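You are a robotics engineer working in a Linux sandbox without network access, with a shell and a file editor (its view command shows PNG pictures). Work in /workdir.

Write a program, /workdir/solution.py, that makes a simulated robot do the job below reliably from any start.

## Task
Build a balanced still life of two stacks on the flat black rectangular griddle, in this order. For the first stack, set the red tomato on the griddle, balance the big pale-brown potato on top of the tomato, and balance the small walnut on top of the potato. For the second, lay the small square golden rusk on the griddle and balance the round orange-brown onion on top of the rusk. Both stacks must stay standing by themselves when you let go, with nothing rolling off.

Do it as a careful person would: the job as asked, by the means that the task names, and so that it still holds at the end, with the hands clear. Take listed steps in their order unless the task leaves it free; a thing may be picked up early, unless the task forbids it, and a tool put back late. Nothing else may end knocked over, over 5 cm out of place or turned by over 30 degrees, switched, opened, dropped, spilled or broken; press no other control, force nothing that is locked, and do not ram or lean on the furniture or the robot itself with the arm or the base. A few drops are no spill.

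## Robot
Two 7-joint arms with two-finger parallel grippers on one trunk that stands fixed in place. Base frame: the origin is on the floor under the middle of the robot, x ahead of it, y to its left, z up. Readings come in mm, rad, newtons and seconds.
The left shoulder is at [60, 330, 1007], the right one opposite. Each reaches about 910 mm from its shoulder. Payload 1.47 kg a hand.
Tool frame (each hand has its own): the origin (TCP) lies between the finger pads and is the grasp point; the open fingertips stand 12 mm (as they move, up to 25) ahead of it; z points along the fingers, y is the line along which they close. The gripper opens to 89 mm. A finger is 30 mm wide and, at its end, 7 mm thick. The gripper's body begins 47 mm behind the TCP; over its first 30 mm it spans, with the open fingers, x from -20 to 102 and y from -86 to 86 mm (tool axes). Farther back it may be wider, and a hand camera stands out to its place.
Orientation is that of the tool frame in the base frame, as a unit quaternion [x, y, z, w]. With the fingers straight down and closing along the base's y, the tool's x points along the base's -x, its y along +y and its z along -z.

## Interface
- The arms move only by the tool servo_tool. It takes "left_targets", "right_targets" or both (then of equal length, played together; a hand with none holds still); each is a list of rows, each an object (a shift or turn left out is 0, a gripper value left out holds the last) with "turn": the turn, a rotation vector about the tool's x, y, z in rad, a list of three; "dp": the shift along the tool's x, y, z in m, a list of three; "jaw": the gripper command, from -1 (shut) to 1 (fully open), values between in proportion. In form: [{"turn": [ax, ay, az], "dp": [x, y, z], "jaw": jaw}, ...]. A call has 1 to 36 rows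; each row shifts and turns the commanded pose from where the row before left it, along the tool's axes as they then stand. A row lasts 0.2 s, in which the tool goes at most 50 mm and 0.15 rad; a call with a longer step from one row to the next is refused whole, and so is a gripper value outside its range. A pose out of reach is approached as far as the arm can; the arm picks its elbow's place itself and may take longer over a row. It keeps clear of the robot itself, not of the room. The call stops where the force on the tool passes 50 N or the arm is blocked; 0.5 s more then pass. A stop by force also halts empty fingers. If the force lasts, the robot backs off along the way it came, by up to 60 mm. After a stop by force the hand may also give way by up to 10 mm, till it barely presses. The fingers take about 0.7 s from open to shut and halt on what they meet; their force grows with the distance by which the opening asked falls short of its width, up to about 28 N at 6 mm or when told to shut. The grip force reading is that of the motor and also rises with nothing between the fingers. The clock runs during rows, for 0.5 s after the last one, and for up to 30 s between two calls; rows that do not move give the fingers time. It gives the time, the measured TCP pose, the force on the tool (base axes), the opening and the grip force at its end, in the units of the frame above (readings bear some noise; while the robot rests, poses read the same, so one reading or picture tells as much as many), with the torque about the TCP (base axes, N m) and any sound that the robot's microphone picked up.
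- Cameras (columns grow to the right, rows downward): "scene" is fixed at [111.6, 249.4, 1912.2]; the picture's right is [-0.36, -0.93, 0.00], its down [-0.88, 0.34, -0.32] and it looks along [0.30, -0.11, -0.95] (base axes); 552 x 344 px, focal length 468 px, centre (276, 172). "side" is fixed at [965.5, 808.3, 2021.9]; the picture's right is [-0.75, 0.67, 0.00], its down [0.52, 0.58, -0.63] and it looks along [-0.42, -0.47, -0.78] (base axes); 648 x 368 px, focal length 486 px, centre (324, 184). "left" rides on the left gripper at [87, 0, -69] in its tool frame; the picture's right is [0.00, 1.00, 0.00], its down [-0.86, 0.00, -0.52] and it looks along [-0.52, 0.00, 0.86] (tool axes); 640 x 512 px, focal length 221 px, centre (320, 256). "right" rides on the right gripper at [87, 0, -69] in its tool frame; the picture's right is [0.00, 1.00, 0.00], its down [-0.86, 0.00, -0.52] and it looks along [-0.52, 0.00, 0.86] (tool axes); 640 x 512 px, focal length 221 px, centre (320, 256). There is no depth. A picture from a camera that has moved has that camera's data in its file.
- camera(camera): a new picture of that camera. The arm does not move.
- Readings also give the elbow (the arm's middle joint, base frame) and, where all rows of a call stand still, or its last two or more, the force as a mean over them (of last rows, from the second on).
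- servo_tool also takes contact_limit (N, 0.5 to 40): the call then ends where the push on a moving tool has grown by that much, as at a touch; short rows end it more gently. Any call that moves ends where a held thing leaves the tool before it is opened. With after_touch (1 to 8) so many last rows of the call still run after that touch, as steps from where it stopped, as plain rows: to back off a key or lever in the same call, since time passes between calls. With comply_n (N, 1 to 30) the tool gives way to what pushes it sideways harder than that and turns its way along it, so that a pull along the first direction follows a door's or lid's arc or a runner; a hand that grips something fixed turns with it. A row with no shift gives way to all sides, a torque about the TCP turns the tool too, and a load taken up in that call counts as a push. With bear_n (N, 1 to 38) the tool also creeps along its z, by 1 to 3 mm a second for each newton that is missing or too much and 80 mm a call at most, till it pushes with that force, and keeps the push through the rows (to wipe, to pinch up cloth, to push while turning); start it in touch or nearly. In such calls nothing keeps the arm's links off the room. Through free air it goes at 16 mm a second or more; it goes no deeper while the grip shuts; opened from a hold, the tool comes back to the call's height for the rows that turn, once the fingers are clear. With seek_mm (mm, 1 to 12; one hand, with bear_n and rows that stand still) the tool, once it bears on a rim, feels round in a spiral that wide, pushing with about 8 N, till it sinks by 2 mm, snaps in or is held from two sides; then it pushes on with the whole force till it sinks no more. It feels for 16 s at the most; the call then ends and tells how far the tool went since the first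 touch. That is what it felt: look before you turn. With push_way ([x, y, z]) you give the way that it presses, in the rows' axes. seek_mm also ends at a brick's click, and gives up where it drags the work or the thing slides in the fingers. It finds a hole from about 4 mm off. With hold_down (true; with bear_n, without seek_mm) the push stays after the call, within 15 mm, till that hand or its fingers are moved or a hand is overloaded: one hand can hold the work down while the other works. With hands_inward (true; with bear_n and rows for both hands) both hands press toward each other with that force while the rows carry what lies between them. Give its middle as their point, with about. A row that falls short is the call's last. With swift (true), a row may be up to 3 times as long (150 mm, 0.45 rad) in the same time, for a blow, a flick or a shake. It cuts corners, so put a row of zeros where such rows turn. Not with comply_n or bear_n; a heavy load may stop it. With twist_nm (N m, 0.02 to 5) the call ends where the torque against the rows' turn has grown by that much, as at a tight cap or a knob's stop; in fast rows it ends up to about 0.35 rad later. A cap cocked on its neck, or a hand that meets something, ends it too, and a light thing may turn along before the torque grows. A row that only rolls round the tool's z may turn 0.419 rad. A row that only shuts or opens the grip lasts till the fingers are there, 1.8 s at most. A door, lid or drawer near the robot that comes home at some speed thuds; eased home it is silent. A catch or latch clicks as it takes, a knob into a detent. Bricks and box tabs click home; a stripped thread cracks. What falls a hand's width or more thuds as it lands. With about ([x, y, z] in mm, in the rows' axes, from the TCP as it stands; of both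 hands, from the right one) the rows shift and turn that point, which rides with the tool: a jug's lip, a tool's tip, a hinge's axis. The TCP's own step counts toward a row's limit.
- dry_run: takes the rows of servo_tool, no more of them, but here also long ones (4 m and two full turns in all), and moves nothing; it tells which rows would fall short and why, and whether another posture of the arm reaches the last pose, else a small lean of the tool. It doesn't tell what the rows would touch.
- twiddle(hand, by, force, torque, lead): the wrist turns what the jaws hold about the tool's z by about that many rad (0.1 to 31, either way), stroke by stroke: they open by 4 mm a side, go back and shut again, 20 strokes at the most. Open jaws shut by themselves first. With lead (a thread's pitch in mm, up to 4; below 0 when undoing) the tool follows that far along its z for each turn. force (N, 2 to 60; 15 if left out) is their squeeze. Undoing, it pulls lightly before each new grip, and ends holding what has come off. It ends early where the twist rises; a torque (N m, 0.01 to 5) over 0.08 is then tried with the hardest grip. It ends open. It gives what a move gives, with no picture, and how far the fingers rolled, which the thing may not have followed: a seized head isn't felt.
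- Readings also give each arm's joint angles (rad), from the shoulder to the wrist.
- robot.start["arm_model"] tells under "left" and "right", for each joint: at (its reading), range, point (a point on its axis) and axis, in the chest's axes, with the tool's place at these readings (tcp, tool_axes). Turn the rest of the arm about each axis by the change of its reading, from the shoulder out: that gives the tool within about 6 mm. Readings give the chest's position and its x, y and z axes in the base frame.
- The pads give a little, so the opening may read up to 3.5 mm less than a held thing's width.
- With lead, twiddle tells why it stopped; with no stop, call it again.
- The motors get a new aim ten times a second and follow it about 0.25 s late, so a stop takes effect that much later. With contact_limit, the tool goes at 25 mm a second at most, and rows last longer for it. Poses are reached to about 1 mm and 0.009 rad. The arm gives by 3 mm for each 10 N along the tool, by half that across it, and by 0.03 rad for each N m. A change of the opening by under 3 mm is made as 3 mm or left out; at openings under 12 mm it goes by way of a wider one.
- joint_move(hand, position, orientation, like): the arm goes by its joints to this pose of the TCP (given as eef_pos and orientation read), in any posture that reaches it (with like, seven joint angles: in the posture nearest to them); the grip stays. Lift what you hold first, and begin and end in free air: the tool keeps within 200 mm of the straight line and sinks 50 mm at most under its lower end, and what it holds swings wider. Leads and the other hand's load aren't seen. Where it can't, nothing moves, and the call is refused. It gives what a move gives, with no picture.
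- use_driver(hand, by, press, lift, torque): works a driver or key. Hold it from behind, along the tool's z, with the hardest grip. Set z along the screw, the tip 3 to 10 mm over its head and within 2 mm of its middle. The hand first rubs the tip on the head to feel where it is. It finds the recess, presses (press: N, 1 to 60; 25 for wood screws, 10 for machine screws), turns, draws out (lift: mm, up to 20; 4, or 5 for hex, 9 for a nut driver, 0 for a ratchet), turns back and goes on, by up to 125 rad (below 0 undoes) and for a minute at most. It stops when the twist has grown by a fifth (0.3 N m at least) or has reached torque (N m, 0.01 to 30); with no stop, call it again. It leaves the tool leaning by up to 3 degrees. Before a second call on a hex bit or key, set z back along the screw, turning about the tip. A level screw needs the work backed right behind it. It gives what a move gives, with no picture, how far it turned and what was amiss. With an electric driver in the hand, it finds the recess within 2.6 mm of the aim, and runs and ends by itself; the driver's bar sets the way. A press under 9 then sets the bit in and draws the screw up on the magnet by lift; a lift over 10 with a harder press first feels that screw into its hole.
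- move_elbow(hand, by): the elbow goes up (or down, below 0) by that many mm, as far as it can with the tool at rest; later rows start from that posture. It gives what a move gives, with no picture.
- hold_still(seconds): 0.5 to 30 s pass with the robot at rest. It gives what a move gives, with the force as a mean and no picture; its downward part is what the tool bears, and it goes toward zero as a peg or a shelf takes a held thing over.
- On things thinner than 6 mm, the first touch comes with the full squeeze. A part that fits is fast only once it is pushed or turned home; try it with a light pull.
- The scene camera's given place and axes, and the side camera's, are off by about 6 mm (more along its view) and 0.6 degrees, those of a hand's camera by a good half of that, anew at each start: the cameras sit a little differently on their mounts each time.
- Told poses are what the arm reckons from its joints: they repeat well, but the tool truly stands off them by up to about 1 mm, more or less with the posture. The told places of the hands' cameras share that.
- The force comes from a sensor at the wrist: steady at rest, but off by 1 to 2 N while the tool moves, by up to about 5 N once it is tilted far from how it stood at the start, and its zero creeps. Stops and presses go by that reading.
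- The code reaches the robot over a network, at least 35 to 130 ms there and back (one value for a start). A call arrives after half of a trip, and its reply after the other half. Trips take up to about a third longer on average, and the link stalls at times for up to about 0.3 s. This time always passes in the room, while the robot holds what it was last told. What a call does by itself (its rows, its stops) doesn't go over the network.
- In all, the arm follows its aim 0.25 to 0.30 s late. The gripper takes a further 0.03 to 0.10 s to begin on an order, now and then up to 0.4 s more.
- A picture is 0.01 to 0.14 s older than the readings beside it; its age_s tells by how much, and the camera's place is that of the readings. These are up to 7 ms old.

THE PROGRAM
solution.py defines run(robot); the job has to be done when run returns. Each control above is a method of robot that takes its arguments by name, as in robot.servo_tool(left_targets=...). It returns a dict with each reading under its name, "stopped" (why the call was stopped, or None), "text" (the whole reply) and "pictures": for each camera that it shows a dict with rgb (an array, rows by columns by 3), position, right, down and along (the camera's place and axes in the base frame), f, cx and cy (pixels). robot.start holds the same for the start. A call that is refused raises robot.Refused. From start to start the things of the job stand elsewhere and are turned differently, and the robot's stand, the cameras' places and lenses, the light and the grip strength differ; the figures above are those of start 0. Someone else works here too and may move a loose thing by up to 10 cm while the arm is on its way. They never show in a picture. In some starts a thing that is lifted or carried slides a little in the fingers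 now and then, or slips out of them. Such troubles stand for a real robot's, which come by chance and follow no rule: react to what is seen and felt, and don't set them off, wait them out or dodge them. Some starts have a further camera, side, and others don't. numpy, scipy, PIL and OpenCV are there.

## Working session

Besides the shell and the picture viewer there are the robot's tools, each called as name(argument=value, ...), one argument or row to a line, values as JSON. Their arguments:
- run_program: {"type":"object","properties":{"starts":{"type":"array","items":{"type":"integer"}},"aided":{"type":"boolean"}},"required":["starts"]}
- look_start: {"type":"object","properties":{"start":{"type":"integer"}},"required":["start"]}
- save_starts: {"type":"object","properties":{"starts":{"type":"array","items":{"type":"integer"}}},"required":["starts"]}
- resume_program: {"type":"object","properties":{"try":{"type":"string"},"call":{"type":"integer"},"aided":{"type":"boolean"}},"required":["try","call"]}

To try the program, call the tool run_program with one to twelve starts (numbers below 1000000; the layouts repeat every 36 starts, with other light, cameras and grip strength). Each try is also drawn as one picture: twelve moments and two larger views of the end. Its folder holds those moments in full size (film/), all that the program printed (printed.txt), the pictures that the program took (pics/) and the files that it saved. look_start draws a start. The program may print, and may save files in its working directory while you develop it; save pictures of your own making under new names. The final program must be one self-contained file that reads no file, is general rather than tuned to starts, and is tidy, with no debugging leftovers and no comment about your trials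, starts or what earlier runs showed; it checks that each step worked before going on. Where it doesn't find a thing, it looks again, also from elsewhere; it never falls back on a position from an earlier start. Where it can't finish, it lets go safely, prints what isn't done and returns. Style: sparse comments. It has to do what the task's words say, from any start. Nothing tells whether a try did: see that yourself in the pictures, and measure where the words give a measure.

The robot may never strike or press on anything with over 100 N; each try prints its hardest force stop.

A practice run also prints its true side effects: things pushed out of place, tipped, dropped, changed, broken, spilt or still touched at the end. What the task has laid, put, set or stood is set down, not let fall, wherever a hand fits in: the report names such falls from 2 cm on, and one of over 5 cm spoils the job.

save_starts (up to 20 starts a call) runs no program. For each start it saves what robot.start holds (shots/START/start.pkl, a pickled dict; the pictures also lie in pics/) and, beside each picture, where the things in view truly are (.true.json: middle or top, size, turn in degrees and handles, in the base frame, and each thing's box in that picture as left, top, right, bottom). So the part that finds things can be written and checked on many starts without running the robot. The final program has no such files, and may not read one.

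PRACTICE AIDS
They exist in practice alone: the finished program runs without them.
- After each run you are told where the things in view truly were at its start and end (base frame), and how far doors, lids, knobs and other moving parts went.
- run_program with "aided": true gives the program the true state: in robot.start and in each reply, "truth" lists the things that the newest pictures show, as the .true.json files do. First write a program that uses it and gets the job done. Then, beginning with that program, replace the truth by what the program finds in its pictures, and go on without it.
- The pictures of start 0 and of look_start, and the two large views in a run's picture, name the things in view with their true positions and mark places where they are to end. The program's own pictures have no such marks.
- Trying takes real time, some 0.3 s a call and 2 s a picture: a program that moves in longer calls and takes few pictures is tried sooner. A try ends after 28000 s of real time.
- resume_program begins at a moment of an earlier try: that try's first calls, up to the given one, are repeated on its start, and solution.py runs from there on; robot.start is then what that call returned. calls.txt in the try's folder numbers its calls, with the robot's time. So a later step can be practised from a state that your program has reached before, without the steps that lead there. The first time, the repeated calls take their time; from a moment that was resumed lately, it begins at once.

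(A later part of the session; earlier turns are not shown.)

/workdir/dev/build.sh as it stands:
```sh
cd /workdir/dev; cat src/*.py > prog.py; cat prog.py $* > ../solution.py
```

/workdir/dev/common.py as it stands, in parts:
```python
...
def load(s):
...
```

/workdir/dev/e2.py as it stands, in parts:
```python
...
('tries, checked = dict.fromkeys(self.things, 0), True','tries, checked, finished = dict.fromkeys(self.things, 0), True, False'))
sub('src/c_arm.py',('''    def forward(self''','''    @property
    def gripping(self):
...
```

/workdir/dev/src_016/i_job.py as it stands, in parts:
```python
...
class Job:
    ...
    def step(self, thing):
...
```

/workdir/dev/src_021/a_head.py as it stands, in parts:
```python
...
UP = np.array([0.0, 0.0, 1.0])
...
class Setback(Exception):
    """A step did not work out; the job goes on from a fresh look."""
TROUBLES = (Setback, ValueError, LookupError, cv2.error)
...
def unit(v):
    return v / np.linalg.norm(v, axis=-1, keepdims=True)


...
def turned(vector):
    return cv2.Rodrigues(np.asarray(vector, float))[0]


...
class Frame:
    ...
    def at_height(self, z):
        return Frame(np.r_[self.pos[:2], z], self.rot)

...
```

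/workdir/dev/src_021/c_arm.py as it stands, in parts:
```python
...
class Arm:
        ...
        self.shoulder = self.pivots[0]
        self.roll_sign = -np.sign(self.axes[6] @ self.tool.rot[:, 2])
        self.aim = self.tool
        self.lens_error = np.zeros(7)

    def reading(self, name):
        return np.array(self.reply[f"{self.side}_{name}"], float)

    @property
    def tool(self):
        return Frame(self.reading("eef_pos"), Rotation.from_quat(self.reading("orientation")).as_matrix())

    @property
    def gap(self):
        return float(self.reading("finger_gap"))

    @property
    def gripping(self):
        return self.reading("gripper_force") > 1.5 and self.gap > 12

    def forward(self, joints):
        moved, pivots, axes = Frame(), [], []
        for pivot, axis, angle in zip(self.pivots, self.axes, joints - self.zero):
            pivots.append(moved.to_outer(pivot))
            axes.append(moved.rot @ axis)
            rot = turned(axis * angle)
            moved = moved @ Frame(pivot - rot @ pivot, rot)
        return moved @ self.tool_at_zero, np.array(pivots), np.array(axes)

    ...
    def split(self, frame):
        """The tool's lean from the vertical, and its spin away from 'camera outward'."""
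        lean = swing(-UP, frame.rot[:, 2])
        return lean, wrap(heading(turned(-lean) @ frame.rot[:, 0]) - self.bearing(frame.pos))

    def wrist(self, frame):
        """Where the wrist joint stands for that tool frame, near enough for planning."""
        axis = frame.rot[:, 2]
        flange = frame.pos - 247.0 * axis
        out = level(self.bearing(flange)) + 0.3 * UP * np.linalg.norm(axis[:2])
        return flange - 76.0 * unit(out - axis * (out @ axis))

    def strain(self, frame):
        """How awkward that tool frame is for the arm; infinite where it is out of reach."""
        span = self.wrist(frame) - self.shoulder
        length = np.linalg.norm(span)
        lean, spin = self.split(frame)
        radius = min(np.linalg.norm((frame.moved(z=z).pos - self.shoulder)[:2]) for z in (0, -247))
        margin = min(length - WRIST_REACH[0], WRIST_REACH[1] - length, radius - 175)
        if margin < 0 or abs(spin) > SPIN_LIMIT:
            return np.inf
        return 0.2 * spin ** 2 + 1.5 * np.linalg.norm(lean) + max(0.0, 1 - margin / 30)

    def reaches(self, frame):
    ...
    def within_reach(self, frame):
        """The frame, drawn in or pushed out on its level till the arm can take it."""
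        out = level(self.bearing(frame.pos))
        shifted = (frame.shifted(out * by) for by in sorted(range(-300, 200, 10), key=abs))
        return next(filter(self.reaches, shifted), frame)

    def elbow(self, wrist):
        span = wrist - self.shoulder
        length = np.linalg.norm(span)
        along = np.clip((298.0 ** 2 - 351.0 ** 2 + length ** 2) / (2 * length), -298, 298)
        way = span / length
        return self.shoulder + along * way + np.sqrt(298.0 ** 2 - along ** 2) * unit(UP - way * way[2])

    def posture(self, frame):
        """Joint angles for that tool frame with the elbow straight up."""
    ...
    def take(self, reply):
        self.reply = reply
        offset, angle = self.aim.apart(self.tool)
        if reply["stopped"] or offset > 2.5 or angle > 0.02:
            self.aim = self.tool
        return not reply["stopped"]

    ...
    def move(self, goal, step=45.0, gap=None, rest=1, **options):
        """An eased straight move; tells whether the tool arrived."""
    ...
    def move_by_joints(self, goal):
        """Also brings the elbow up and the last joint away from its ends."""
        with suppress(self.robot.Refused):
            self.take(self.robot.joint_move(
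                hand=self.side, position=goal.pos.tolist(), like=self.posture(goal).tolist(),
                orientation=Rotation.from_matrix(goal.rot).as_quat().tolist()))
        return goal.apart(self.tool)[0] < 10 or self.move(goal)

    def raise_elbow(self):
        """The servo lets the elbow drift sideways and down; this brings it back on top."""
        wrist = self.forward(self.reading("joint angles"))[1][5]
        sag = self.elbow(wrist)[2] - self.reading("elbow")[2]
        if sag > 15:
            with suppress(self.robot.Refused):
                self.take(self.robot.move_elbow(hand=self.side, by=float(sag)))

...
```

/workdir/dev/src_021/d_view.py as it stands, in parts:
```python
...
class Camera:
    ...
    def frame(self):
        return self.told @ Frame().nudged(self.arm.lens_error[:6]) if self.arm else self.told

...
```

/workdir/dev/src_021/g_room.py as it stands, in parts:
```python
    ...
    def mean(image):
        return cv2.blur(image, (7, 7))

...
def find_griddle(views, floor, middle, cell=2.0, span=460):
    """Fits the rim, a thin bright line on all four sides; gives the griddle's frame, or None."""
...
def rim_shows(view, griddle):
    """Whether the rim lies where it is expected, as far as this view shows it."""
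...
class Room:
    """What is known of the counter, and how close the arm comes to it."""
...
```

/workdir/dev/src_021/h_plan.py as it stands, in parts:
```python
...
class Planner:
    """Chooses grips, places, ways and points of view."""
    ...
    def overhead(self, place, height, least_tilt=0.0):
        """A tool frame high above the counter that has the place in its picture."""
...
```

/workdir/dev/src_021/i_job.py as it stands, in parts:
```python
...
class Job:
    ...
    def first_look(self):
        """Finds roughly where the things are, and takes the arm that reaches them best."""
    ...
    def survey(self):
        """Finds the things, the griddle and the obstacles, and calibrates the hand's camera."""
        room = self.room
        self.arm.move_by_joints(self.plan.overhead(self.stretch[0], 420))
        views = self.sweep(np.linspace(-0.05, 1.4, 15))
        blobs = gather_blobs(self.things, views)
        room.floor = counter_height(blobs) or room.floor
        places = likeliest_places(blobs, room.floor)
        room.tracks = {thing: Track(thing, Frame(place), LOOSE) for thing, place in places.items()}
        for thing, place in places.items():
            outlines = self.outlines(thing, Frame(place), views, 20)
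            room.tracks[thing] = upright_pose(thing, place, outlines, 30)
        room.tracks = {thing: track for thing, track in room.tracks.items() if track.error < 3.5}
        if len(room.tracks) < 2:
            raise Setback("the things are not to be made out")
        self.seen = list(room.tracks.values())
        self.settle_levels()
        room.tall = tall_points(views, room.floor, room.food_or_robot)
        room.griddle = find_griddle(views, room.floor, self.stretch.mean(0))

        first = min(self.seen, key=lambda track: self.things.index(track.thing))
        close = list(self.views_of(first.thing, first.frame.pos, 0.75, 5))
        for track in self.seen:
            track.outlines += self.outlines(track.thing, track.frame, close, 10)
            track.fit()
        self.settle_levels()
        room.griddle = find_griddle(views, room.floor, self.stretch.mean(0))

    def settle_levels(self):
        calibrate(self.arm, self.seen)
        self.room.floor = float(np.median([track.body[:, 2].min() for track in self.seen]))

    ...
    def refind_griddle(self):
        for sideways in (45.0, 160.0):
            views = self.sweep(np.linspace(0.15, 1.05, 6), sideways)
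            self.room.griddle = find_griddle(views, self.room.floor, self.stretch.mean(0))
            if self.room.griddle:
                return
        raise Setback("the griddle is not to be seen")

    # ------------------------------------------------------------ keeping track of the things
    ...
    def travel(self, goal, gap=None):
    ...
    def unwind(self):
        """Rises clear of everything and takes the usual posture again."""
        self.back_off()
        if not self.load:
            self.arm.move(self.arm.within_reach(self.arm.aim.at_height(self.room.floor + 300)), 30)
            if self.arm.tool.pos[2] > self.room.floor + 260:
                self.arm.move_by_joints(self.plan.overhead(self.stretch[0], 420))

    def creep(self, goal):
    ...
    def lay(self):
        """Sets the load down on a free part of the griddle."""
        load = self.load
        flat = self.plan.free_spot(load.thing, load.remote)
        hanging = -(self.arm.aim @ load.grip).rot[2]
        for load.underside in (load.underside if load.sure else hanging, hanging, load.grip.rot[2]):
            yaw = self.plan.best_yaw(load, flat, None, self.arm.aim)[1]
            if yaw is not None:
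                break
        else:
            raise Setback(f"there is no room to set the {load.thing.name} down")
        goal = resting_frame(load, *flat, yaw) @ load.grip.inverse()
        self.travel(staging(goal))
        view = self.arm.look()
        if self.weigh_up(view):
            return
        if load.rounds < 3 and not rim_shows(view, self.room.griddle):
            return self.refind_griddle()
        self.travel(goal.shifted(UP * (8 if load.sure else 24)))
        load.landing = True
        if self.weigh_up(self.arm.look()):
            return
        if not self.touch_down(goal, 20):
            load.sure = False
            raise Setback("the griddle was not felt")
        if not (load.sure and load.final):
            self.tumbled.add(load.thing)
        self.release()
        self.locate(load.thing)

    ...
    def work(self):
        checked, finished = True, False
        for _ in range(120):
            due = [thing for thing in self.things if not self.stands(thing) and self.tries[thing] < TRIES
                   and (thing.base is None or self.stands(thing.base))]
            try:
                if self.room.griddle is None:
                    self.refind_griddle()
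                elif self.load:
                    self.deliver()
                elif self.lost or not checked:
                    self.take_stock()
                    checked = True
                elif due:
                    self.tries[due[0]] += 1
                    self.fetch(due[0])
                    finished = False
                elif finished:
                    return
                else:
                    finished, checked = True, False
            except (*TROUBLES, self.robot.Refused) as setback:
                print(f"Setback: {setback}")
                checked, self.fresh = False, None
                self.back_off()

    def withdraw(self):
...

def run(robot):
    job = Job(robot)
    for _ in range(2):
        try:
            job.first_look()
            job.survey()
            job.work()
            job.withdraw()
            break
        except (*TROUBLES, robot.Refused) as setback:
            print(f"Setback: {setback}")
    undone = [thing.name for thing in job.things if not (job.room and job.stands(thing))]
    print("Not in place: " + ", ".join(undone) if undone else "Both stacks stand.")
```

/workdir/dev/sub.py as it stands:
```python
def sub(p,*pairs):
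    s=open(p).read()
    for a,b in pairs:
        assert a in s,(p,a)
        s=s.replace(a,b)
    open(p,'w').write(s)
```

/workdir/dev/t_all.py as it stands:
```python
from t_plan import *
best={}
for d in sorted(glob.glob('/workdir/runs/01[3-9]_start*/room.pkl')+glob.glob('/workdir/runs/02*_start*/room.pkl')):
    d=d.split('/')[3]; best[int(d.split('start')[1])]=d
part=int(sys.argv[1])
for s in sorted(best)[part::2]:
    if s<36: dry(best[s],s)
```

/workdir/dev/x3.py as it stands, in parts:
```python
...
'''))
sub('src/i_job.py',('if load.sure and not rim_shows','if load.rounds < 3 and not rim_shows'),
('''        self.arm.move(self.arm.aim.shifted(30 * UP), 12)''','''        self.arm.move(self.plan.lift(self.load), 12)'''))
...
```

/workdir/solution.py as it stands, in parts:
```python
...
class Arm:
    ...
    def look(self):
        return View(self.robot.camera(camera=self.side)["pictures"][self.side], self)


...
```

```bash
cd /workdir/dev; cat > /tmp/ed.py <<'EOF'
import sys; sys.path.insert(0,'/workdir/dev')
from sub import sub
sub('src/c_arm.py',
('''        span = self.wrist(frame) - self.shoulder
        length = np.linalg.norm(span)
        lean, spin = self.split(frame)
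''','''        wrist = self.wrist(frame)
        length = np.linalg.norm(wrist - self.shoulder)
        lean, spin = self.split(frame)
'''),
('''        return 0.2 * spin ** 2 + 1.5 * np.linalg.norm(lean) + max(0.0, 1 - margin / 30)
''','''        # With the hand nearly in line with the forearm, the wrist is apt to flip over.
        forearm = unit(wrist - self.elbow(wrist))
        straight = max(0.0, 0.42 - frame.rot[:, 2] @ unit(forearm * forearm[2] - UP))
        return 0.2 * spin ** 2 + 1.5 * np.linalg.norm(lean) + max(0.0, 1 - margin / 30) + 100 * straight ** 2
'''),
('''    def forward(self, joints):''','''    @property
    def twisted(self):
        return abs(self.reading("joint angles") - self.posture(self.tool))[4:6].max() > 1.2

    def forward(self, joints):'''),
('''    def raise_elbow(self):''','''    def rise(self, height):
        """Straight up, or else by a swing about the shoulder, which any posture allows."""
        self.move(self.within_reach(self.aim.at_height(height)), 30)
        if self.tool.pos[2] < height - 40:
            span = self.aim.pos - self.shoulder
            angle = min(0.5, (height - self.tool.pos[2]) / np.linalg.norm(span[:2]))
            rot = turned(unit(np.cross(span, UP)) * angle)
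            self.move(Frame(self.shoulder + rot @ span, rot @ self.aim.rot), 30)
        return self.tool.pos[2] > height - 40

    def raise_elbow(self):'''))
sub('src/i_job.py',
('''        if not self.load:
            self.arm.move(self.arm.within_reach(self.arm.aim.at_height(self.room.floor + 300)), 30)
            if self.arm.tool.pos[2] > self.room.floor + 260:
                self.arm.move_by_joints(self.plan.overhead(self.stretch[0], 420))
''','''        if (self.arm.twisted or not self.load) and self.arm.rise(self.room.floor + 300):
            self.arm.move_by_joints(self.plan.overhead(self.stretch[0], 420))
'''),
('''        self.settle_levels()
        room.griddle = find_griddle(views, room.floor, self.stretch.mean(0))

''','''        self.settle_levels()
        room.griddle = find_griddle(views, room.floor, self.stretch.mean(0)) or room.griddle

    def explore(self):
        self.first_look()
        self.survey()
        if self.room.griddle is None and not self.refind_griddle():
            raise Setback("the griddle is not to be seen")

'''),
('''            self.room.griddle = find_griddle(views, self.room.floor, self.stretch.mean(0))
            if self.room.griddle:
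                return
        raise Setback("the griddle is not to be seen")
''','''            found = find_griddle(views, self.room.floor, self.stretch.mean(0))
            if found:
                self.room.griddle = found
                return True
        return False
'''),
('''        if load.rounds < 3 and not rim_shows(view, self.room.griddle):
            return self.refind_griddle()
''','''        if load.rounds < 3 and not rim_shows(view, self.room.griddle):
            self.refind_griddle()
            return
'''),
('''                if self.room.griddle is None:
                    self.refind_griddle()
                elif self.load:
''','''                if self.load:
'''),
('''def run(robot):
    job = Job(robot)
    for _ in range(2):
        try:
            job.first_look()
            job.survey()
            job.work()
            job.withdraw()
            break
        except (*TROUBLES, robot.Refused) as setback:
            print(f"Setback: {setback}")
''','''def attempt(robot, step):
    for _ in range(3):
        try:
            step()
            return True
        except (*TROUBLES, robot.Refused) as setback:
            print(f"Setback: {setback}")
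    return False


def run(robot):
    job = Job(robot)
    if attempt(robot, job.explore):
        attempt(robot, job.work)
        attempt(robot, job.withdraw)
'''))
EOF
python /tmp/ed.py; sh build.sh drv.py; (python t_all.py 0 > /tmp/after0.txt 2>&1 &) ; python t_all.py 1 > /tmp/after1.txt 2>&1; sleep 15; sort -n /tmp/before0.txt /tmp/before1.txt >/tmp/b.txt;  sort -n /tmp/after0.txt /tmp/after1.txt > /tmp/a.txt; python - <<'EOF'
for a,b in zip(open('/tmp/b.txt'),open('/tmp/a.txt')):
    A,B=a.strip().split(' | '),b.strip().split(' | ')
    if len(A)!=len(B): print(a,b)
    for x,y in zip(A,B):
        if x!=y: print(a.split()[0],x,'  ==>  ',y)
EOF
```

```text
3 o d12.2 w62 sp15>72 t51 cl19 c1.8 z63   ==>   o d12.5 w63 sp5>16 t34 cl17 c0.9 z40/63
9 o d12.2 w63 sp33>70 t51 cl16 c1.7 z40/65   ==>   o d12.5 w63 sp33>70 t42 cl11 c1.5 z40/65
11 o d12.5 w63 sp-15>6 t34 cl12 c0.9 z40/64   ==>   o d12.5 w63 sp-15>6 t34 cl12 c1.0 z40/64
13 o d12.2 w65 sp25>66 t51 cl15 c1.7 z40/65   ==>   o d12.5 w64 sp15>10 t34 cl11 c1.0 z40/65
15 r d2.1 w35 sp18>8 t42 cl19 c1.2 z55/55/39   ==>   r d2.1 w35 sp18>54 t42 cl19 c1.4 z55/55/39
15 o d12.5 w62 sp-27>-10 t42 cl14 c1.2 z40/63   ==>   o d12.5 w62 sp-27>49 t42 cl14 c1.5 z40/63
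16 o d12.5 w65 sp2>1 t34 cl10 c0.9 z40/62   ==>   o d12.5 w65 sp2>16 t34 cl10 c1.0 z40/62
20 o d12.5 w63 sp-34>0 t42 cl15 c1.2 z40/62   ==>   o d12.5 w63 sp-34>45 t42 cl15 c1.5 z40/62
22 o d12.2 w62 sp-3>-47 t51 cl10 c1.7 z63   ==>   o d12.5 w62 sp-3>-47 t42 cl8 c1.4 z[-28.  -2.]63
29 o d12.2 w65 sp-33>-2 t51 cl12 c1.4 z62   ==>   o d12.2 w65 sp-33>57 t51 cl12 c1.8 z40/62
35 o d12.5 w63 sp-24>8 t42 cl17 c1.2 z40/62   ==>   o d12.5 w63 sp-24>53 t42 cl17 c1.5 z62
```

```bash
cd /workdir/dev; awk '$0 ~ / 38[0-9]\.| 39[0-2]\./' ../runs/021_start65/calls.txt | head -30; head -5 ../runs/021_start65/calls.txt
```

```text
257 382.9 s servo_tool
258 384.4 s move_elbow
259 386.5 s servo_tool
260 387.5 s servo_tool
261 388.8 s servo_tool
262 390.0 s servo_tool
263 391.2 s servo_tool
264 392.2 s servo_tool
1 1.0 s servo_tool
2 3.8 s joint_move
3 4.8 s servo_tool
4 8.2 s joint_move
5 8.3 s camera
```

```bash
cd /workdir/dev; cat > unw.py <<'EOF'

def run(robot):
    import pickle
    print(sorted(robot.start))
    st=pickle.loads(%r)
    now=dict(robot.start)
    keep=robot.start
    class R:
        def __getattr__(s,n): return getattr(robot,n)
    r=R(); r.start=st
    job=Job(r)
    arm=job.arm=job.arms['right']; arm.take(robot.hold_still(seconds=0.5)); arm.aim=arm.tool
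    job.room=Room(arm,890.); job.plan=Planner(job.room); job.stretch=np.array([[404.,17,890],[844,-234,890]])
    print(arm.tool.pos,arm.reading('joint angles'),arm.twisted)
    job.unwind()
    print(arm.tool.pos,arm.reading('joint angles'),arm.twisted)
    job.travel(job.plan.overhead(job.stretch[1],400,0.3))
    print(arm.tool.pos,arm.reading('joint angles'),arm.twisted)
EOF
python - <<'EOF'
import pickle
st=pickle.load(open('/workdir/shots/29/start.pkl','rb')) if 0 else None
import glob
print(glob.glob('/workdir/shots/65/*'),glob.glob('/workdir/shots/29/*'))
EOF
```

```text
['/workdir/shots/65/start.pkl', '/workdir/shots/65/pics'] ['/workdir/shots/29/start.pkl', '/workdir/shots/29/pics']
```

save_starts(
  starts=[65],
)

```text
shots/65: start.pkl, pics/000_scene.true.json, pics/000_right.true.json, pics/000_left.true.json, pics/000_side.true.json
```

```bash
cd /workdir/dev; python - <<'EOF'
import pickle
st=pickle.load(open('/workdir/shots/65/start.pkl','rb'))
st={k:v for k,v in st.items() if k not in('pictures','text','truth')}
s=open('unw.py').read().replace('pickle.loads(%r)',repr(st))
open('unw_run.py','w').write(s); print(len(s))
EOF
sh build.sh unw_run.py; python -c "import ast;ast.parse(open('/workdir/solution.py').read())"; grep -c array unw_run.py
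```

```text
3044
1
```

resume_program(
  try="021_start65",
  call=260,
  aided=true,
)

```text
start 65: the program ran to its end; ended at 403 s after 6 calls; force stops 0; side effects: none; picture: runs/023_start65/film.png
truly, at the start (base frame, mm): tomato middle [405.0, 27.0, 911.0], turned -45.0 degrees; iron griddle middle [592.0, -186.0, 901.0], turned -45.0 degrees; potato middle [346.0, -55.0, 914.0], turned 53.0 degrees; walnut middle [464.0, 83.0, 905.0], turned -45.0 degrees; hard rusk middle [796.0, -185.0, 902.0], turned -174.0 degrees; onion middle [895.0, -277.0, 920.0], turned -66.0 degrees; roaster lid middle [663.0, 125.0, 1005.0], turned 155.0 degrees; oval roaster middle [663.0, 125.0, 923.0], turned 155.0 degrees
truly, at the end (base frame, mm): tomato middle [514.0, -108.0, 915.0], turned -74.0 degrees; iron griddle middle [592.0, -186.0, 901.0], turned -45.0 degrees; potato middle [512.0, -107.0, 961.0], turned -45.0 degrees; walnut middle [509.0, -113.0, 997.0], turned -44.0 degrees; hard rusk middle [632.0, -241.0, 906.0], turned 180.0 degrees; onion middle [631.0, -243.0, 948.0], turned -30.0 degrees; plastic tub middle [875.0, -468.0, 935.0], turned -45.0 degrees; stock pot middle [956.0, -41.0, 975.0], turned -35.0 degrees; roaster lid middle [663.0, 125.0, 1005.0], turned 155.0 degrees
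truly, parts that move: cooker igniter button slides from 0 (shut) to 5 (open) mm: -0 at the start, -0 to -0 on the way, -0 at the end; front left ring knob turns from 0 (shut) to 180 (open) degrees: -0 at the start, -0 to -0 on the way, -0 at the end; back left ring knob turns from 0 (shut) to 180 (open) degrees: -0 at the start, -0 to -0 on the way, -0 at the end; back right ring knob turns from 0 (shut) to 180 (open) degrees: -0 at the start, -0 to -0 on the way, -0 at the end
['arm_model', 'chest axes', 'chest position', 'clock', 'left_contact_force', 'left_eef_pos', 'left_elbow', 'left_finger_gap', 'left_ft_torque', 'left_gripper_force', 'left_joint angles', 'left_orientation', 'pictures', 'right hand out of reach, approached as far as the arm can', "right joints allow a turn about the tool's z of", 'right_contact_force', 'right_eef_pos', 'right_elbow', 'right_finger_gap', 'right_ft_torque', 'right_gripper_force', 'right_joint angles', 'right_orientation', 'stopped', 'text', 'truth']
[ 614.7 -230.9 1016.2] [ 0.449  1.031 -0.836  0.426 -2.723 -1.592  1.925] True
[ 372.1  -14.9 1241.3] [ 0.805  0.075 -0.014  1.138  0.     1.93   0.002] False
[ 685.5 -253.3 1194.3] [ 0.323  0.367 -0.3    1.035  0.133  1.407 -0.063] False
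```

```bash
cd /workdir/dev; sh build.sh drv.py; python -c "import ast;ast.parse(open('/workdir/solution.py').read())"; tail -3 ../solution.py | cut -c1-150
```

```text
def run(robot):
    try: _run(robot)
    finally: import resource; _log('end MB',resource.getrusage(0).ru_maxrss//1024); pickle.dump(_PICS,open('pics.pkl','wb'))
```

run_program(
  starts=[245,231,236,251,238,219,225,229],
)

```text
start 245: the program ran to its end; ended at 439 s after 294 calls; force stops 0; side effects: none; picture: runs/024_start245/film.png
truly, at the start (base frame, mm): tomato middle [405.0, 27.0, 911.0], turned -45.0 degrees; iron griddle middle [592.0, -186.0, 901.0], turned -45.0 degrees; potato middle [346.0, -55.0, 914.0], turned 53.0 degrees; walnut middle [464.0, 83.0, 905.0], turned -45.0 degrees; hard rusk middle [796.0, -185.0, 902.0], turned -174.0 degrees; onion middle [895.0, -277.0, 920.0], turned -66.0 degrees; roaster lid middle [663.0, 125.0, 1005.0], turned 155.0 degrees; oval roaster middle [663.0, 125.0, 923.0], turned 155.0 degrees
truly, at the end (base frame, mm): tomato middle [516.0, -108.0, 915.0], turned -73.0 degrees; iron griddle middle [592.0, -186.0, 901.0], turned -45.0 degrees; potato middle [515.0, -105.0, 961.0], turned -46.0 degrees; walnut middle [514.0, -110.0, 997.0], turned -39.0 degrees; hard rusk middle [634.0, -242.0, 906.0], turned -179.0 degrees; onion middle [635.0, -242.0, 948.0], turned 30.0 degrees; roaster lid middle [663.0, 125.0, 1005.0], turned 155.0 degrees
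truly, parts that move: front left ring knob turns from 0 (shut) to 180 (open) degrees: -0 at the start, -0 to -0 on the way, -0 at the end; back left ring knob turns from 0 (shut) to 180 (open) degrees: -0 at the start, -0 to -0 on the way, -0 at the end; back right ring knob turns from 0 (shut) to 180 (open) degrees: -0 at the start, -0 to -0 on the way, -0 at the end
Both stacks stand.

start 231: the program ran to its end; ended at 497 s after 310 calls; force stops 0; side effects: none; picture: runs/024_start231/film.png
truly, at the start (base frame, mm): tomato middle [362.0, -50.0, 911.0], turned 33.0 degrees; iron griddle middle [557.0, -220.0, 901.0], turned -45.0 degrees; potato middle [275.0, -111.0, 914.0], turned -99.0 degrees; walnut middle [430.0, 49.0, 905.0], turned -45.0 degrees; hard rusk middle [793.0, -221.0, 902.0], turned -153.0 degrees; onion middle [859.0, -304.0, 920.0], turned -112.0 degrees; roaster lid middle [628.0, 91.0, 1005.0], turned 155.0 degrees; oval roaster middle [628.0, 91.0, 923.0], turned 155.0 degrees
truly, at the end (base frame, mm): tomato middle [473.0, -144.0, 915.0], turned 100.0 degrees; iron griddle middle [557.0, -220.0, 901.0], turned -45.0 degrees; potato middle [473.0, -146.0, 960.0], turned 121.0 degrees; walnut middle [474.0, -141.0, 997.0], turned -44.0 degrees; hard rusk middle [599.0, -264.0, 906.0], turned -121.0 degrees; onion middle [598.0, -267.0, 948.0], turned -29.0 degrees; roaster lid middle [628.0, 91.0, 1005.0], turned 155.0 degrees
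truly, parts that move: front left ring knob turns from 0 (shut) to 180 (open) degrees: -0 at the start, -0 to -0 on the way, -0 at the end; cooker igniter button slides from 0 (shut) to 5 (open) mm: -0 at the start, -0 to -0 on the way, -0 at the end; back left ring knob turns from 0 (shut) to 180 (open) degrees: -0 at the start, -0 to -0 on the way, -0 at the end; back right ring knob turns from 0 (shut) to 180 (open) degrees: -0 at the start, -0 to -0 on the way, -0 at the end
Both stacks stand.

start 236: the program ran to its end; ended at 630 s after 392 calls; force stops 0; side effects: none; picture: runs/024_start236/film.png
truly, at the start (base frame, mm): tomato middle [350.0, -38.0, 911.0], turned 7.0 degrees; iron griddle middle [554.0, -224.0, 901.0], turned -45.0 degrees; potato middle [299.0, -96.0, 914.0], turned -45.0 degrees; walnut middle [426.0, 45.0, 905.0], turned -45.0 degrees; hard rusk middle [764.0, -232.0, 902.0], turned 127.0 degrees; onion middle [852.0, -314.0, 920.0], turned 171.0 degrees; roaster lid middle [624.0, 87.0, 1005.0], turned 155.0 degrees; oval roaster middle [624.0, 87.0, 923.0], turned 155.0 degrees; cooker igniter button middle [452.0, -444.0, 745.0], slid to -0.0 (shut 0.0, open 5.0)
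truly, at the end (base frame, mm): tomato middle [476.0, -148.0, 915.0], turned -71.0 degrees; iron griddle middle [554.0, -224.0, 901.0], turned -45.0 degrees; potato middle [476.0, -146.0, 960.0], turned -59.0 degrees; walnut middle [476.0, -150.0, 997.0], turned -57.0 degrees; hard rusk middle [601.0, -272.0, 906.0], turned 119.0 degrees; onion middle [606.0, -270.0, 948.0], turned 179.0 degrees; roaster lid middle [624.0, 87.0, 1005.0], turned 155.0 degrees
truly, parts that move: cooker igniter button slides from 0 (shut) to 5 (open) mm: -0 at the start, -0 to -0 on the way, -0 at the end; front left ring knob turns from 0 (shut) to 180 (open) degrees: -0 at the start, -0 to -0 on the way, -0 at the end; back left ring knob turns from 0 (shut) to 180 (open) degrees: -0 at the start, -0 to -0 on the way, -0 at the end; back right ring knob turns from 0 (shut) to 180 (open) degrees: -0 at the start, -0 to -0 on the way, -0 at the end
Both stacks stand.

start 251: the program ran to its end; ended at 469 s after 303 calls; force stops 0; side effects: none; picture: runs/024_start251/film.png
truly, at the start (base frame, mm): tomato middle [312.0, -73.0, 911.0], turned -117.0 degrees; iron griddle middle [520.0, -258.0, 901.0], turned -45.0 degrees; potato middle [265.0, -130.0, 914.0], turned -45.0 degrees; walnut middle [392.0, 11.0, 905.0], turned -45.0 degrees; hard rusk middle [748.0, -283.0, 902.0], turned 87.0 degrees; onion middle [825.0, -335.0, 920.0], turned 39.0 degrees; roaster lid middle [590.0, 53.0, 1005.0], turned 155.0 degrees; oval roaster middle [590.0, 53.0, 923.0], turned 155.0 degrees
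truly, at the end (base frame, mm): tomato middle [441.0, -179.0, 915.0], turned -87.0 degrees; iron griddle middle [520.0, -258.0, 901.0], turned -45.0 degrees; potato middle [442.0, -175.0, 960.0], turned -61.0 degrees; walnut middle [439.0, -180.0, 997.0], turned -37.0 degrees; hard rusk middle [567.0, -307.0, 906.0], turned 60.0 degrees; onion middle [562.0, -307.0, 948.0], turned 33.0 degrees; roaster lid middle [590.0, 53.0, 1005.0], turned 155.0 degrees
truly, parts that move: cooker igniter button slides from 0 (shut) to 5 (open) mm: -0 at the start, -0 to -0 on the way, -0 at the end; front left ring knob turns from 0 (shut) to 180 (open) degrees: -0 at the start, -0 to -0 on the way, -0 at the end; back left ring knob turns from 0 (shut) to 180 (open) degrees: -0 at the start, -0 to -0 on the way, -0 at the end; back right ring knob turns from 0 (shut) to 180 (open) degrees: -0 at the start, -0 to -0 on the way, -0 at the end
Both stacks stand.

start 238: the program ran to its end; ended at 505 s after 305 calls; force stops 0; side effects: none; picture: runs/024_start238/film.png
truly, at the start (base frame, mm): tomato middle [267.0, 277.0, 911.0], turned 19.0 degrees; iron griddle middle [551.0, 223.0, 901.0], turned -4.0 degrees; potato middle [259.0, 206.0, 914.0], turned 180.0 degrees; walnut middle [269.0, 385.0, 905.0], turned 0.0 degrees; hard rusk middle [655.0, 426.0, 902.0], turned 7.0 degrees; onion middle [851.0, 432.0, 920.0], turned 78.0 degrees; roaster lid middle [380.0, 555.0, 1005.0], turned -160.0 degrees; oval roaster middle [380.0, 555.0, 923.0], turned -160.0 degrees; stock pot middle [705.0, 645.0, 975.0], turned 10.0 degrees
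truly, at the end (base frame, mm): tomato middle [442.0, 229.0, 915.0], turned 61.0 degrees; iron griddle middle [551.0, 223.0, 901.0], turned -4.0 degrees; potato middle [442.0, 225.0, 961.0], turned 91.0 degrees; walnut middle [444.0, 227.0, 997.0], turned -75.0 degrees; hard rusk middle [611.0, 217.0, 906.0], turned 0.0 degrees; onion middle [611.0, 216.0, 948.0], turned 90.0 degrees; roaster lid middle [380.0, 555.0, 1005.0], turned -160.0 degrees; oval roaster middle [380.0, 555.0, 923.0], turned -160.0 degrees
truly, parts that move: cooker igniter button slides from 0 (shut) to 5 (open) mm: -0 at the start, -0 to -0 on the way, -0 at the end; front left ring knob turns from 0 (shut) to 180 (open) degrees: -0 at the start, -0 to -0 on the way, -0 at the end; back left ring knob turns from 0 (shut) to 180 (open) degrees: -0 at the start, -0 to -0 on the way, -0 at the end; back right ring knob turns from 0 (shut) to 180 (open) degrees: -0 at the start, -0 to -0 on the way, -0 at the end
Both stacks stand.

start 219: the program ran to its end; ended at 474 s after 297 calls; force stops 0; side effects: none; picture: runs/024_start219/film.png
truly, at the start (base frame, mm): tomato middle [258.0, 182.0, 911.0], turned -39.0 degrees; iron griddle middle [550.0, 179.0, 901.0], turned 0.0 degrees; potato middle [279.0, 90.0, 914.0], turned 0.0 degrees; walnut middle [269.0, 279.0, 905.0], turned 0.0 degrees; hard rusk middle [636.0, 340.0, 902.0], turned -136.0 degrees; onion middle [831.0, 331.0, 920.0], turned 110.0 degrees; roaster lid middle [383.0, 458.0, 1005.0], turned -161.0 degrees; oval roaster middle [382.0, 456.0, 923.0], turned -161.0 degrees; oven knob middle [629.0, -360.0, 745.0], turned to -0.0 degrees (shut 0.0, open 210.0); front right ring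 knob middle [629.0, -285.0, 745.0], turned to -0.0 degrees (shut 0.0, open 180.0); stock pot middle [705.0, 539.0, 975.0], turned 10.0 degrees; back right ring knob middle [629.0, -210.0, 745.0], turned to -0.0 degrees (shut 0.0, open 180.0); back left ring knob middle [629.0, -135.0, 745.0], turned to -0.0 degrees (shut 0.0, open 180.0)
truly, at the end (base frame, mm): tomato middle [440.0, 179.0, 915.0], turned 48.0 degrees; iron griddle middle [550.0, 179.0, 901.0], turned 0.0 degrees; potato middle [441.0, 177.0, 961.0], turned 60.0 degrees; walnut middle [448.0, 177.0, 997.0], turned 31.0 degrees; hard rusk middle [618.0, 178.0, 906.0], turned -30.0 degrees; onion middle [617.0, 179.0, 948.0], turned 45.0 degrees; roaster lid middle [383.0, 458.0, 1005.0], turned -161.0 degrees; oval roaster middle [382.0, 456.0, 923.0], turned -161.0 degrees
truly, parts that move: oven knob turns from 0 (shut) to 210 (open) degrees: -0 at the start, -0 to -0 on the way, -0 at the end; front right ring knob turns from 0 (shut) to 180 (open) degrees: -0 at the start, -0 to -0 on the way, -0 at the end; back right ring knob turns from 0 (shut) to 180 (open) degrees: -0 at the start, -0 to -0 on the way, -0 at the end; back left ring knob turns from 0 (shut) to 180 (open) degrees: -0 at the start, -0 to -0 on the way, -0 at the end; cooker igniter button slides from 0 (shut) to 5 (open) mm: -0 at the start, -0 to -0 on the way, -0 at the end; front left ring knob turns from 0 (shut) to 180 (open) degrees: -0 at the start, -0 to -0 on the way, -0 at the end
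Both stacks stand.

start 225: the program ran to its end; ended at 568 s after 343 calls; force stops 0; side effects: none; picture: runs/024_start225/film.png
truly, at the start (base frame, mm): tomato middle [249.0, 203.0, 911.0], turned 162.0 degrees; iron griddle middle [550.0, 189.0, 901.0], turned 0.0 degrees; potato middle [279.0, 100.0, 914.0], turned 0.0 degrees; walnut middle [269.0, 289.0, 905.0], turned 0.0 degrees; hard rusk middle [797.0, 218.0, 902.0], turned -172.0 degrees; onion middle [811.0, 357.0, 920.0], turned -141.0 degrees; roaster lid middle [382.0, 467.0, 1005.0], turned -161.0 degrees; oval roaster middle [381.0, 463.0, 923.0], turned -161.0 degrees; oven knob middle [629.0, -360.0, 745.0], turned to -0.0 degrees (shut 0.0, open 210.0); front right ring knob middle [629.0, -285.0, 745.0], turned to -0.0 degrees (shut 0.0, open 180.0); back right ring knob middle [629.0, -210.0, 745.0], turned to -0.0 degrees (shut 0.0, open 180.0); back left ring knob middle [629.0, -135.0, 745.0], turned to -0.0 degrees (shut 0.0, open 180.0)
truly, at the end (base frame, mm): tomato middle [439.0, 186.0, 915.0], turned -119.0 degrees; iron griddle middle [550.0, 189.0, 901.0], turned 0.0 degrees; potato middle [441.0, 189.0, 961.0], turned -90.0 degrees; walnut middle [438.0, 186.0, 997.0], turned 55.0 degrees; hard rusk middle [608.0, 189.0, 906.0], turned -179.0 degrees; onion middle [610.0, 191.0, 948.0], turned -150.0 degrees; roaster lid middle [382.0, 467.0, 1005.0], turned -161.0 degrees; oval roaster middle [381.0, 463.0, 923.0], turned -161.0 degrees
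truly, parts that move: oven knob turns from 0 (shut) to 210 (open) degrees: -0 at the start, -0 to -0 on the way, -0 at the end; front right ring knob turns from 0 (shut) to 180 (open) degrees: -0 at the start, -0 to -0 on the way, -0 at the end; back right ring knob turns from 0 (shut) to 180 (open) degrees: -0 at the start, -0 to -0 on the way, -0 at the end; back left ring knob turns from 0 (shut) to 180 (open) degrees: -0 at the start, -0 to -0 on the way, -0 at the end; cooker igniter button slides from 0 (shut) to 5 (open) mm: -0 at the start, -0 to -0 on the way, -0 at the end; front left ring knob turns from 0 (shut) to 180 (open) degrees: -0 at the start, -0 to -0 on the way, -0 at the end
Setback: the potato is no longer where it was
Both stacks stand.

start 229: the program ran to its end; ended at 513 s after 315 calls; force stops 0; side effects: none; picture: runs/024_start229/film.png
truly, at the start (base frame, mm): tomato middle [257.0, 255.0, 911.0], turned 180.0 degrees; iron griddle middle [550.0, 237.0, 901.0], turned 0.0 degrees; potato middle [278.0, 122.0, 914.0], turned 65.0 degrees; walnut middle [269.0, 337.0, 905.0], turned 0.0 degrees; hard rusk middle [681.0, 396.0, 902.0], turned -4.0 degrees; onion middle [817.0, 404.0, 920.0], turned 5.0 degrees; roaster lid middle [380.0, 507.0, 1005.0], turned -160.0 degrees; oval roaster middle [380.0, 507.0, 923.0], turned -160.0 degrees
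truly, at the end (base frame, mm): tomato middle [439.0, 237.0, 915.0], turned 64.0 degrees; iron griddle middle [550.0, 237.0, 901.0], turned 0.0 degrees; potato middle [438.0, 234.0, 960.0], turned 91.0 degrees; walnut middle [438.0, 238.0, 997.0], turned -14.0 degrees; hard rusk middle [610.0, 238.0, 906.0], turned 60.0 degrees; onion middle [610.0, 238.0, 948.0], turned 33.0 degrees; roaster lid middle [380.0, 507.0, 1005.0], turned -160.0 degrees; oval roaster middle [380.0, 507.0, 923.0], turned -160.0 degrees
truly, parts that move: cooker igniter button slides from 0 (shut) to 5 (open) mm: -0 at the start, -0 to -0 on the way, -0 at the end; front left ring knob turns from 0 (shut) to 180 (open) degrees: -0 at the start, -0 to -0 on the way, -0 at the end; back left ring knob turns from 0 (shut) to 180 (open) degrees: -0 at the start, -0 to -0 on the way, -0 at the end
Both stacks stand.
```

```bash
cd /workdir/runs; for d in 024_*; do echo "== $d"; grep -E "SETBACK|FAIL|SLID|UNSURE|LOST|ROUGH|NONE|BUG|refind|presence|ASIDE|touch_down False|study #[0-9]+ False|moved #[0-9]+ True" $d/log.txt | cut -c1-200; done; cd ../dev; python - <<'EOF'
import pickle,glob,numpy as np
np.set_printoptions(precision=2,suppress=True,linewidth=200)
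for d in sorted(glob.glob('/workdir/runs/024*/pics.pkl')):
    P=pickle.load(open(d,'rb'))
    J=np.array([p['J'] for p in P]); k=J[:,5].argmin(); print(d[14:26],len(P),k,P[k]['tag'],P[k]['held'],J[k])
EOF
```

```text
== 024_start219
== 024_start225
 364  193 presence #38 -1 potato at [279.9  99.8 915.4] yaw 0 tilt 0 n4 e1.13
 364  193 moved #38 True potato at [279.9  99.8 915.4] yaw 0 tilt 0 n4 e1.13
 364  193 pick SETBACK the potato is no longer where it was
== 024_start229
 491  266 study #49 False walnut at [269.1 337.4 905.5] yaw 0 tilt 1 n16 e0.86 
== 024_start231
 698  361 refind_griddle [ 556.7 -218.9  889.8]
== 024_start236
 387  193 study #45 False potato at [ 476.7 -145.4  962. ] yaw -44 tilt 9 n0 einf 
 495  256 presence #54 -1 rusk at [ 763.  -231.4  903.5] yaw -52 tilt 0 n15 e0.77
 500  256 grasp potato ROUGH spin 76 tilt 51 roll -14 spare 11 hold (0.0, 0.0) turn 89 of 168 flat [ 600.1 -273.   894.6]
 596  305 release potato ASIDE
== 024_start238
== 024_start245
== 024_start251
 593  315 weigh_up #66 SLID UNSURE at [ 748.6 -280.2  926.1] yaw -112 tilt 8 e0.66 sh 0.64 grip [-7.5 -0.3 23.9] F18.4 gap 36.0
 603  320 weigh_up #67 UNSURE at [ 539.6 -352.4  940.1] yaw -119 tilt 7 e0.66 sh 0.64 grip [-7.5 -0.3 23.9] F18.8 gap 36.0
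 606  321 weigh_up #68 UNSURE at [ 567.4 -305.1  929.7] yaw -119 tilt 7 e0.66 sh 0.64 grip [-7.5 -0.3 23.9] F18.5 gap 36.0
024_start219 91 77 pick None [ 0.17  0.69 -0.2   1.55  0.09  0.16  0.09]
024_start225 103 80 lay rusk [ 1.33  0.2  -1.07  2.2   0.1   0.4   0.24]
024_start229 95 81 pick None [ 0.17  0.68 -0.32  1.58 -0.21  0.2   0.55]
024_start231 99 65 pick None [ 0.22  0.59 -0.09  1.63  0.92  0.33 -1.1 ]
024_start236 122 87 stack walnut [ 0.15 -0.56  0.3   2.74 -0.13  0.2   0.42]
024_start238 91 72 views_of None [ 0.07  0.11 -0.2   2.08  0.05  0.3  -0.03]
024_start245 91 72 views_of None [ 0.48  0.26 -0.43  1.89  0.23  0.37 -0.16]
024_start251 92 52 pick None [-0.01 -0.27  0.85  2.61 -0.37  0.19  0.84]
```

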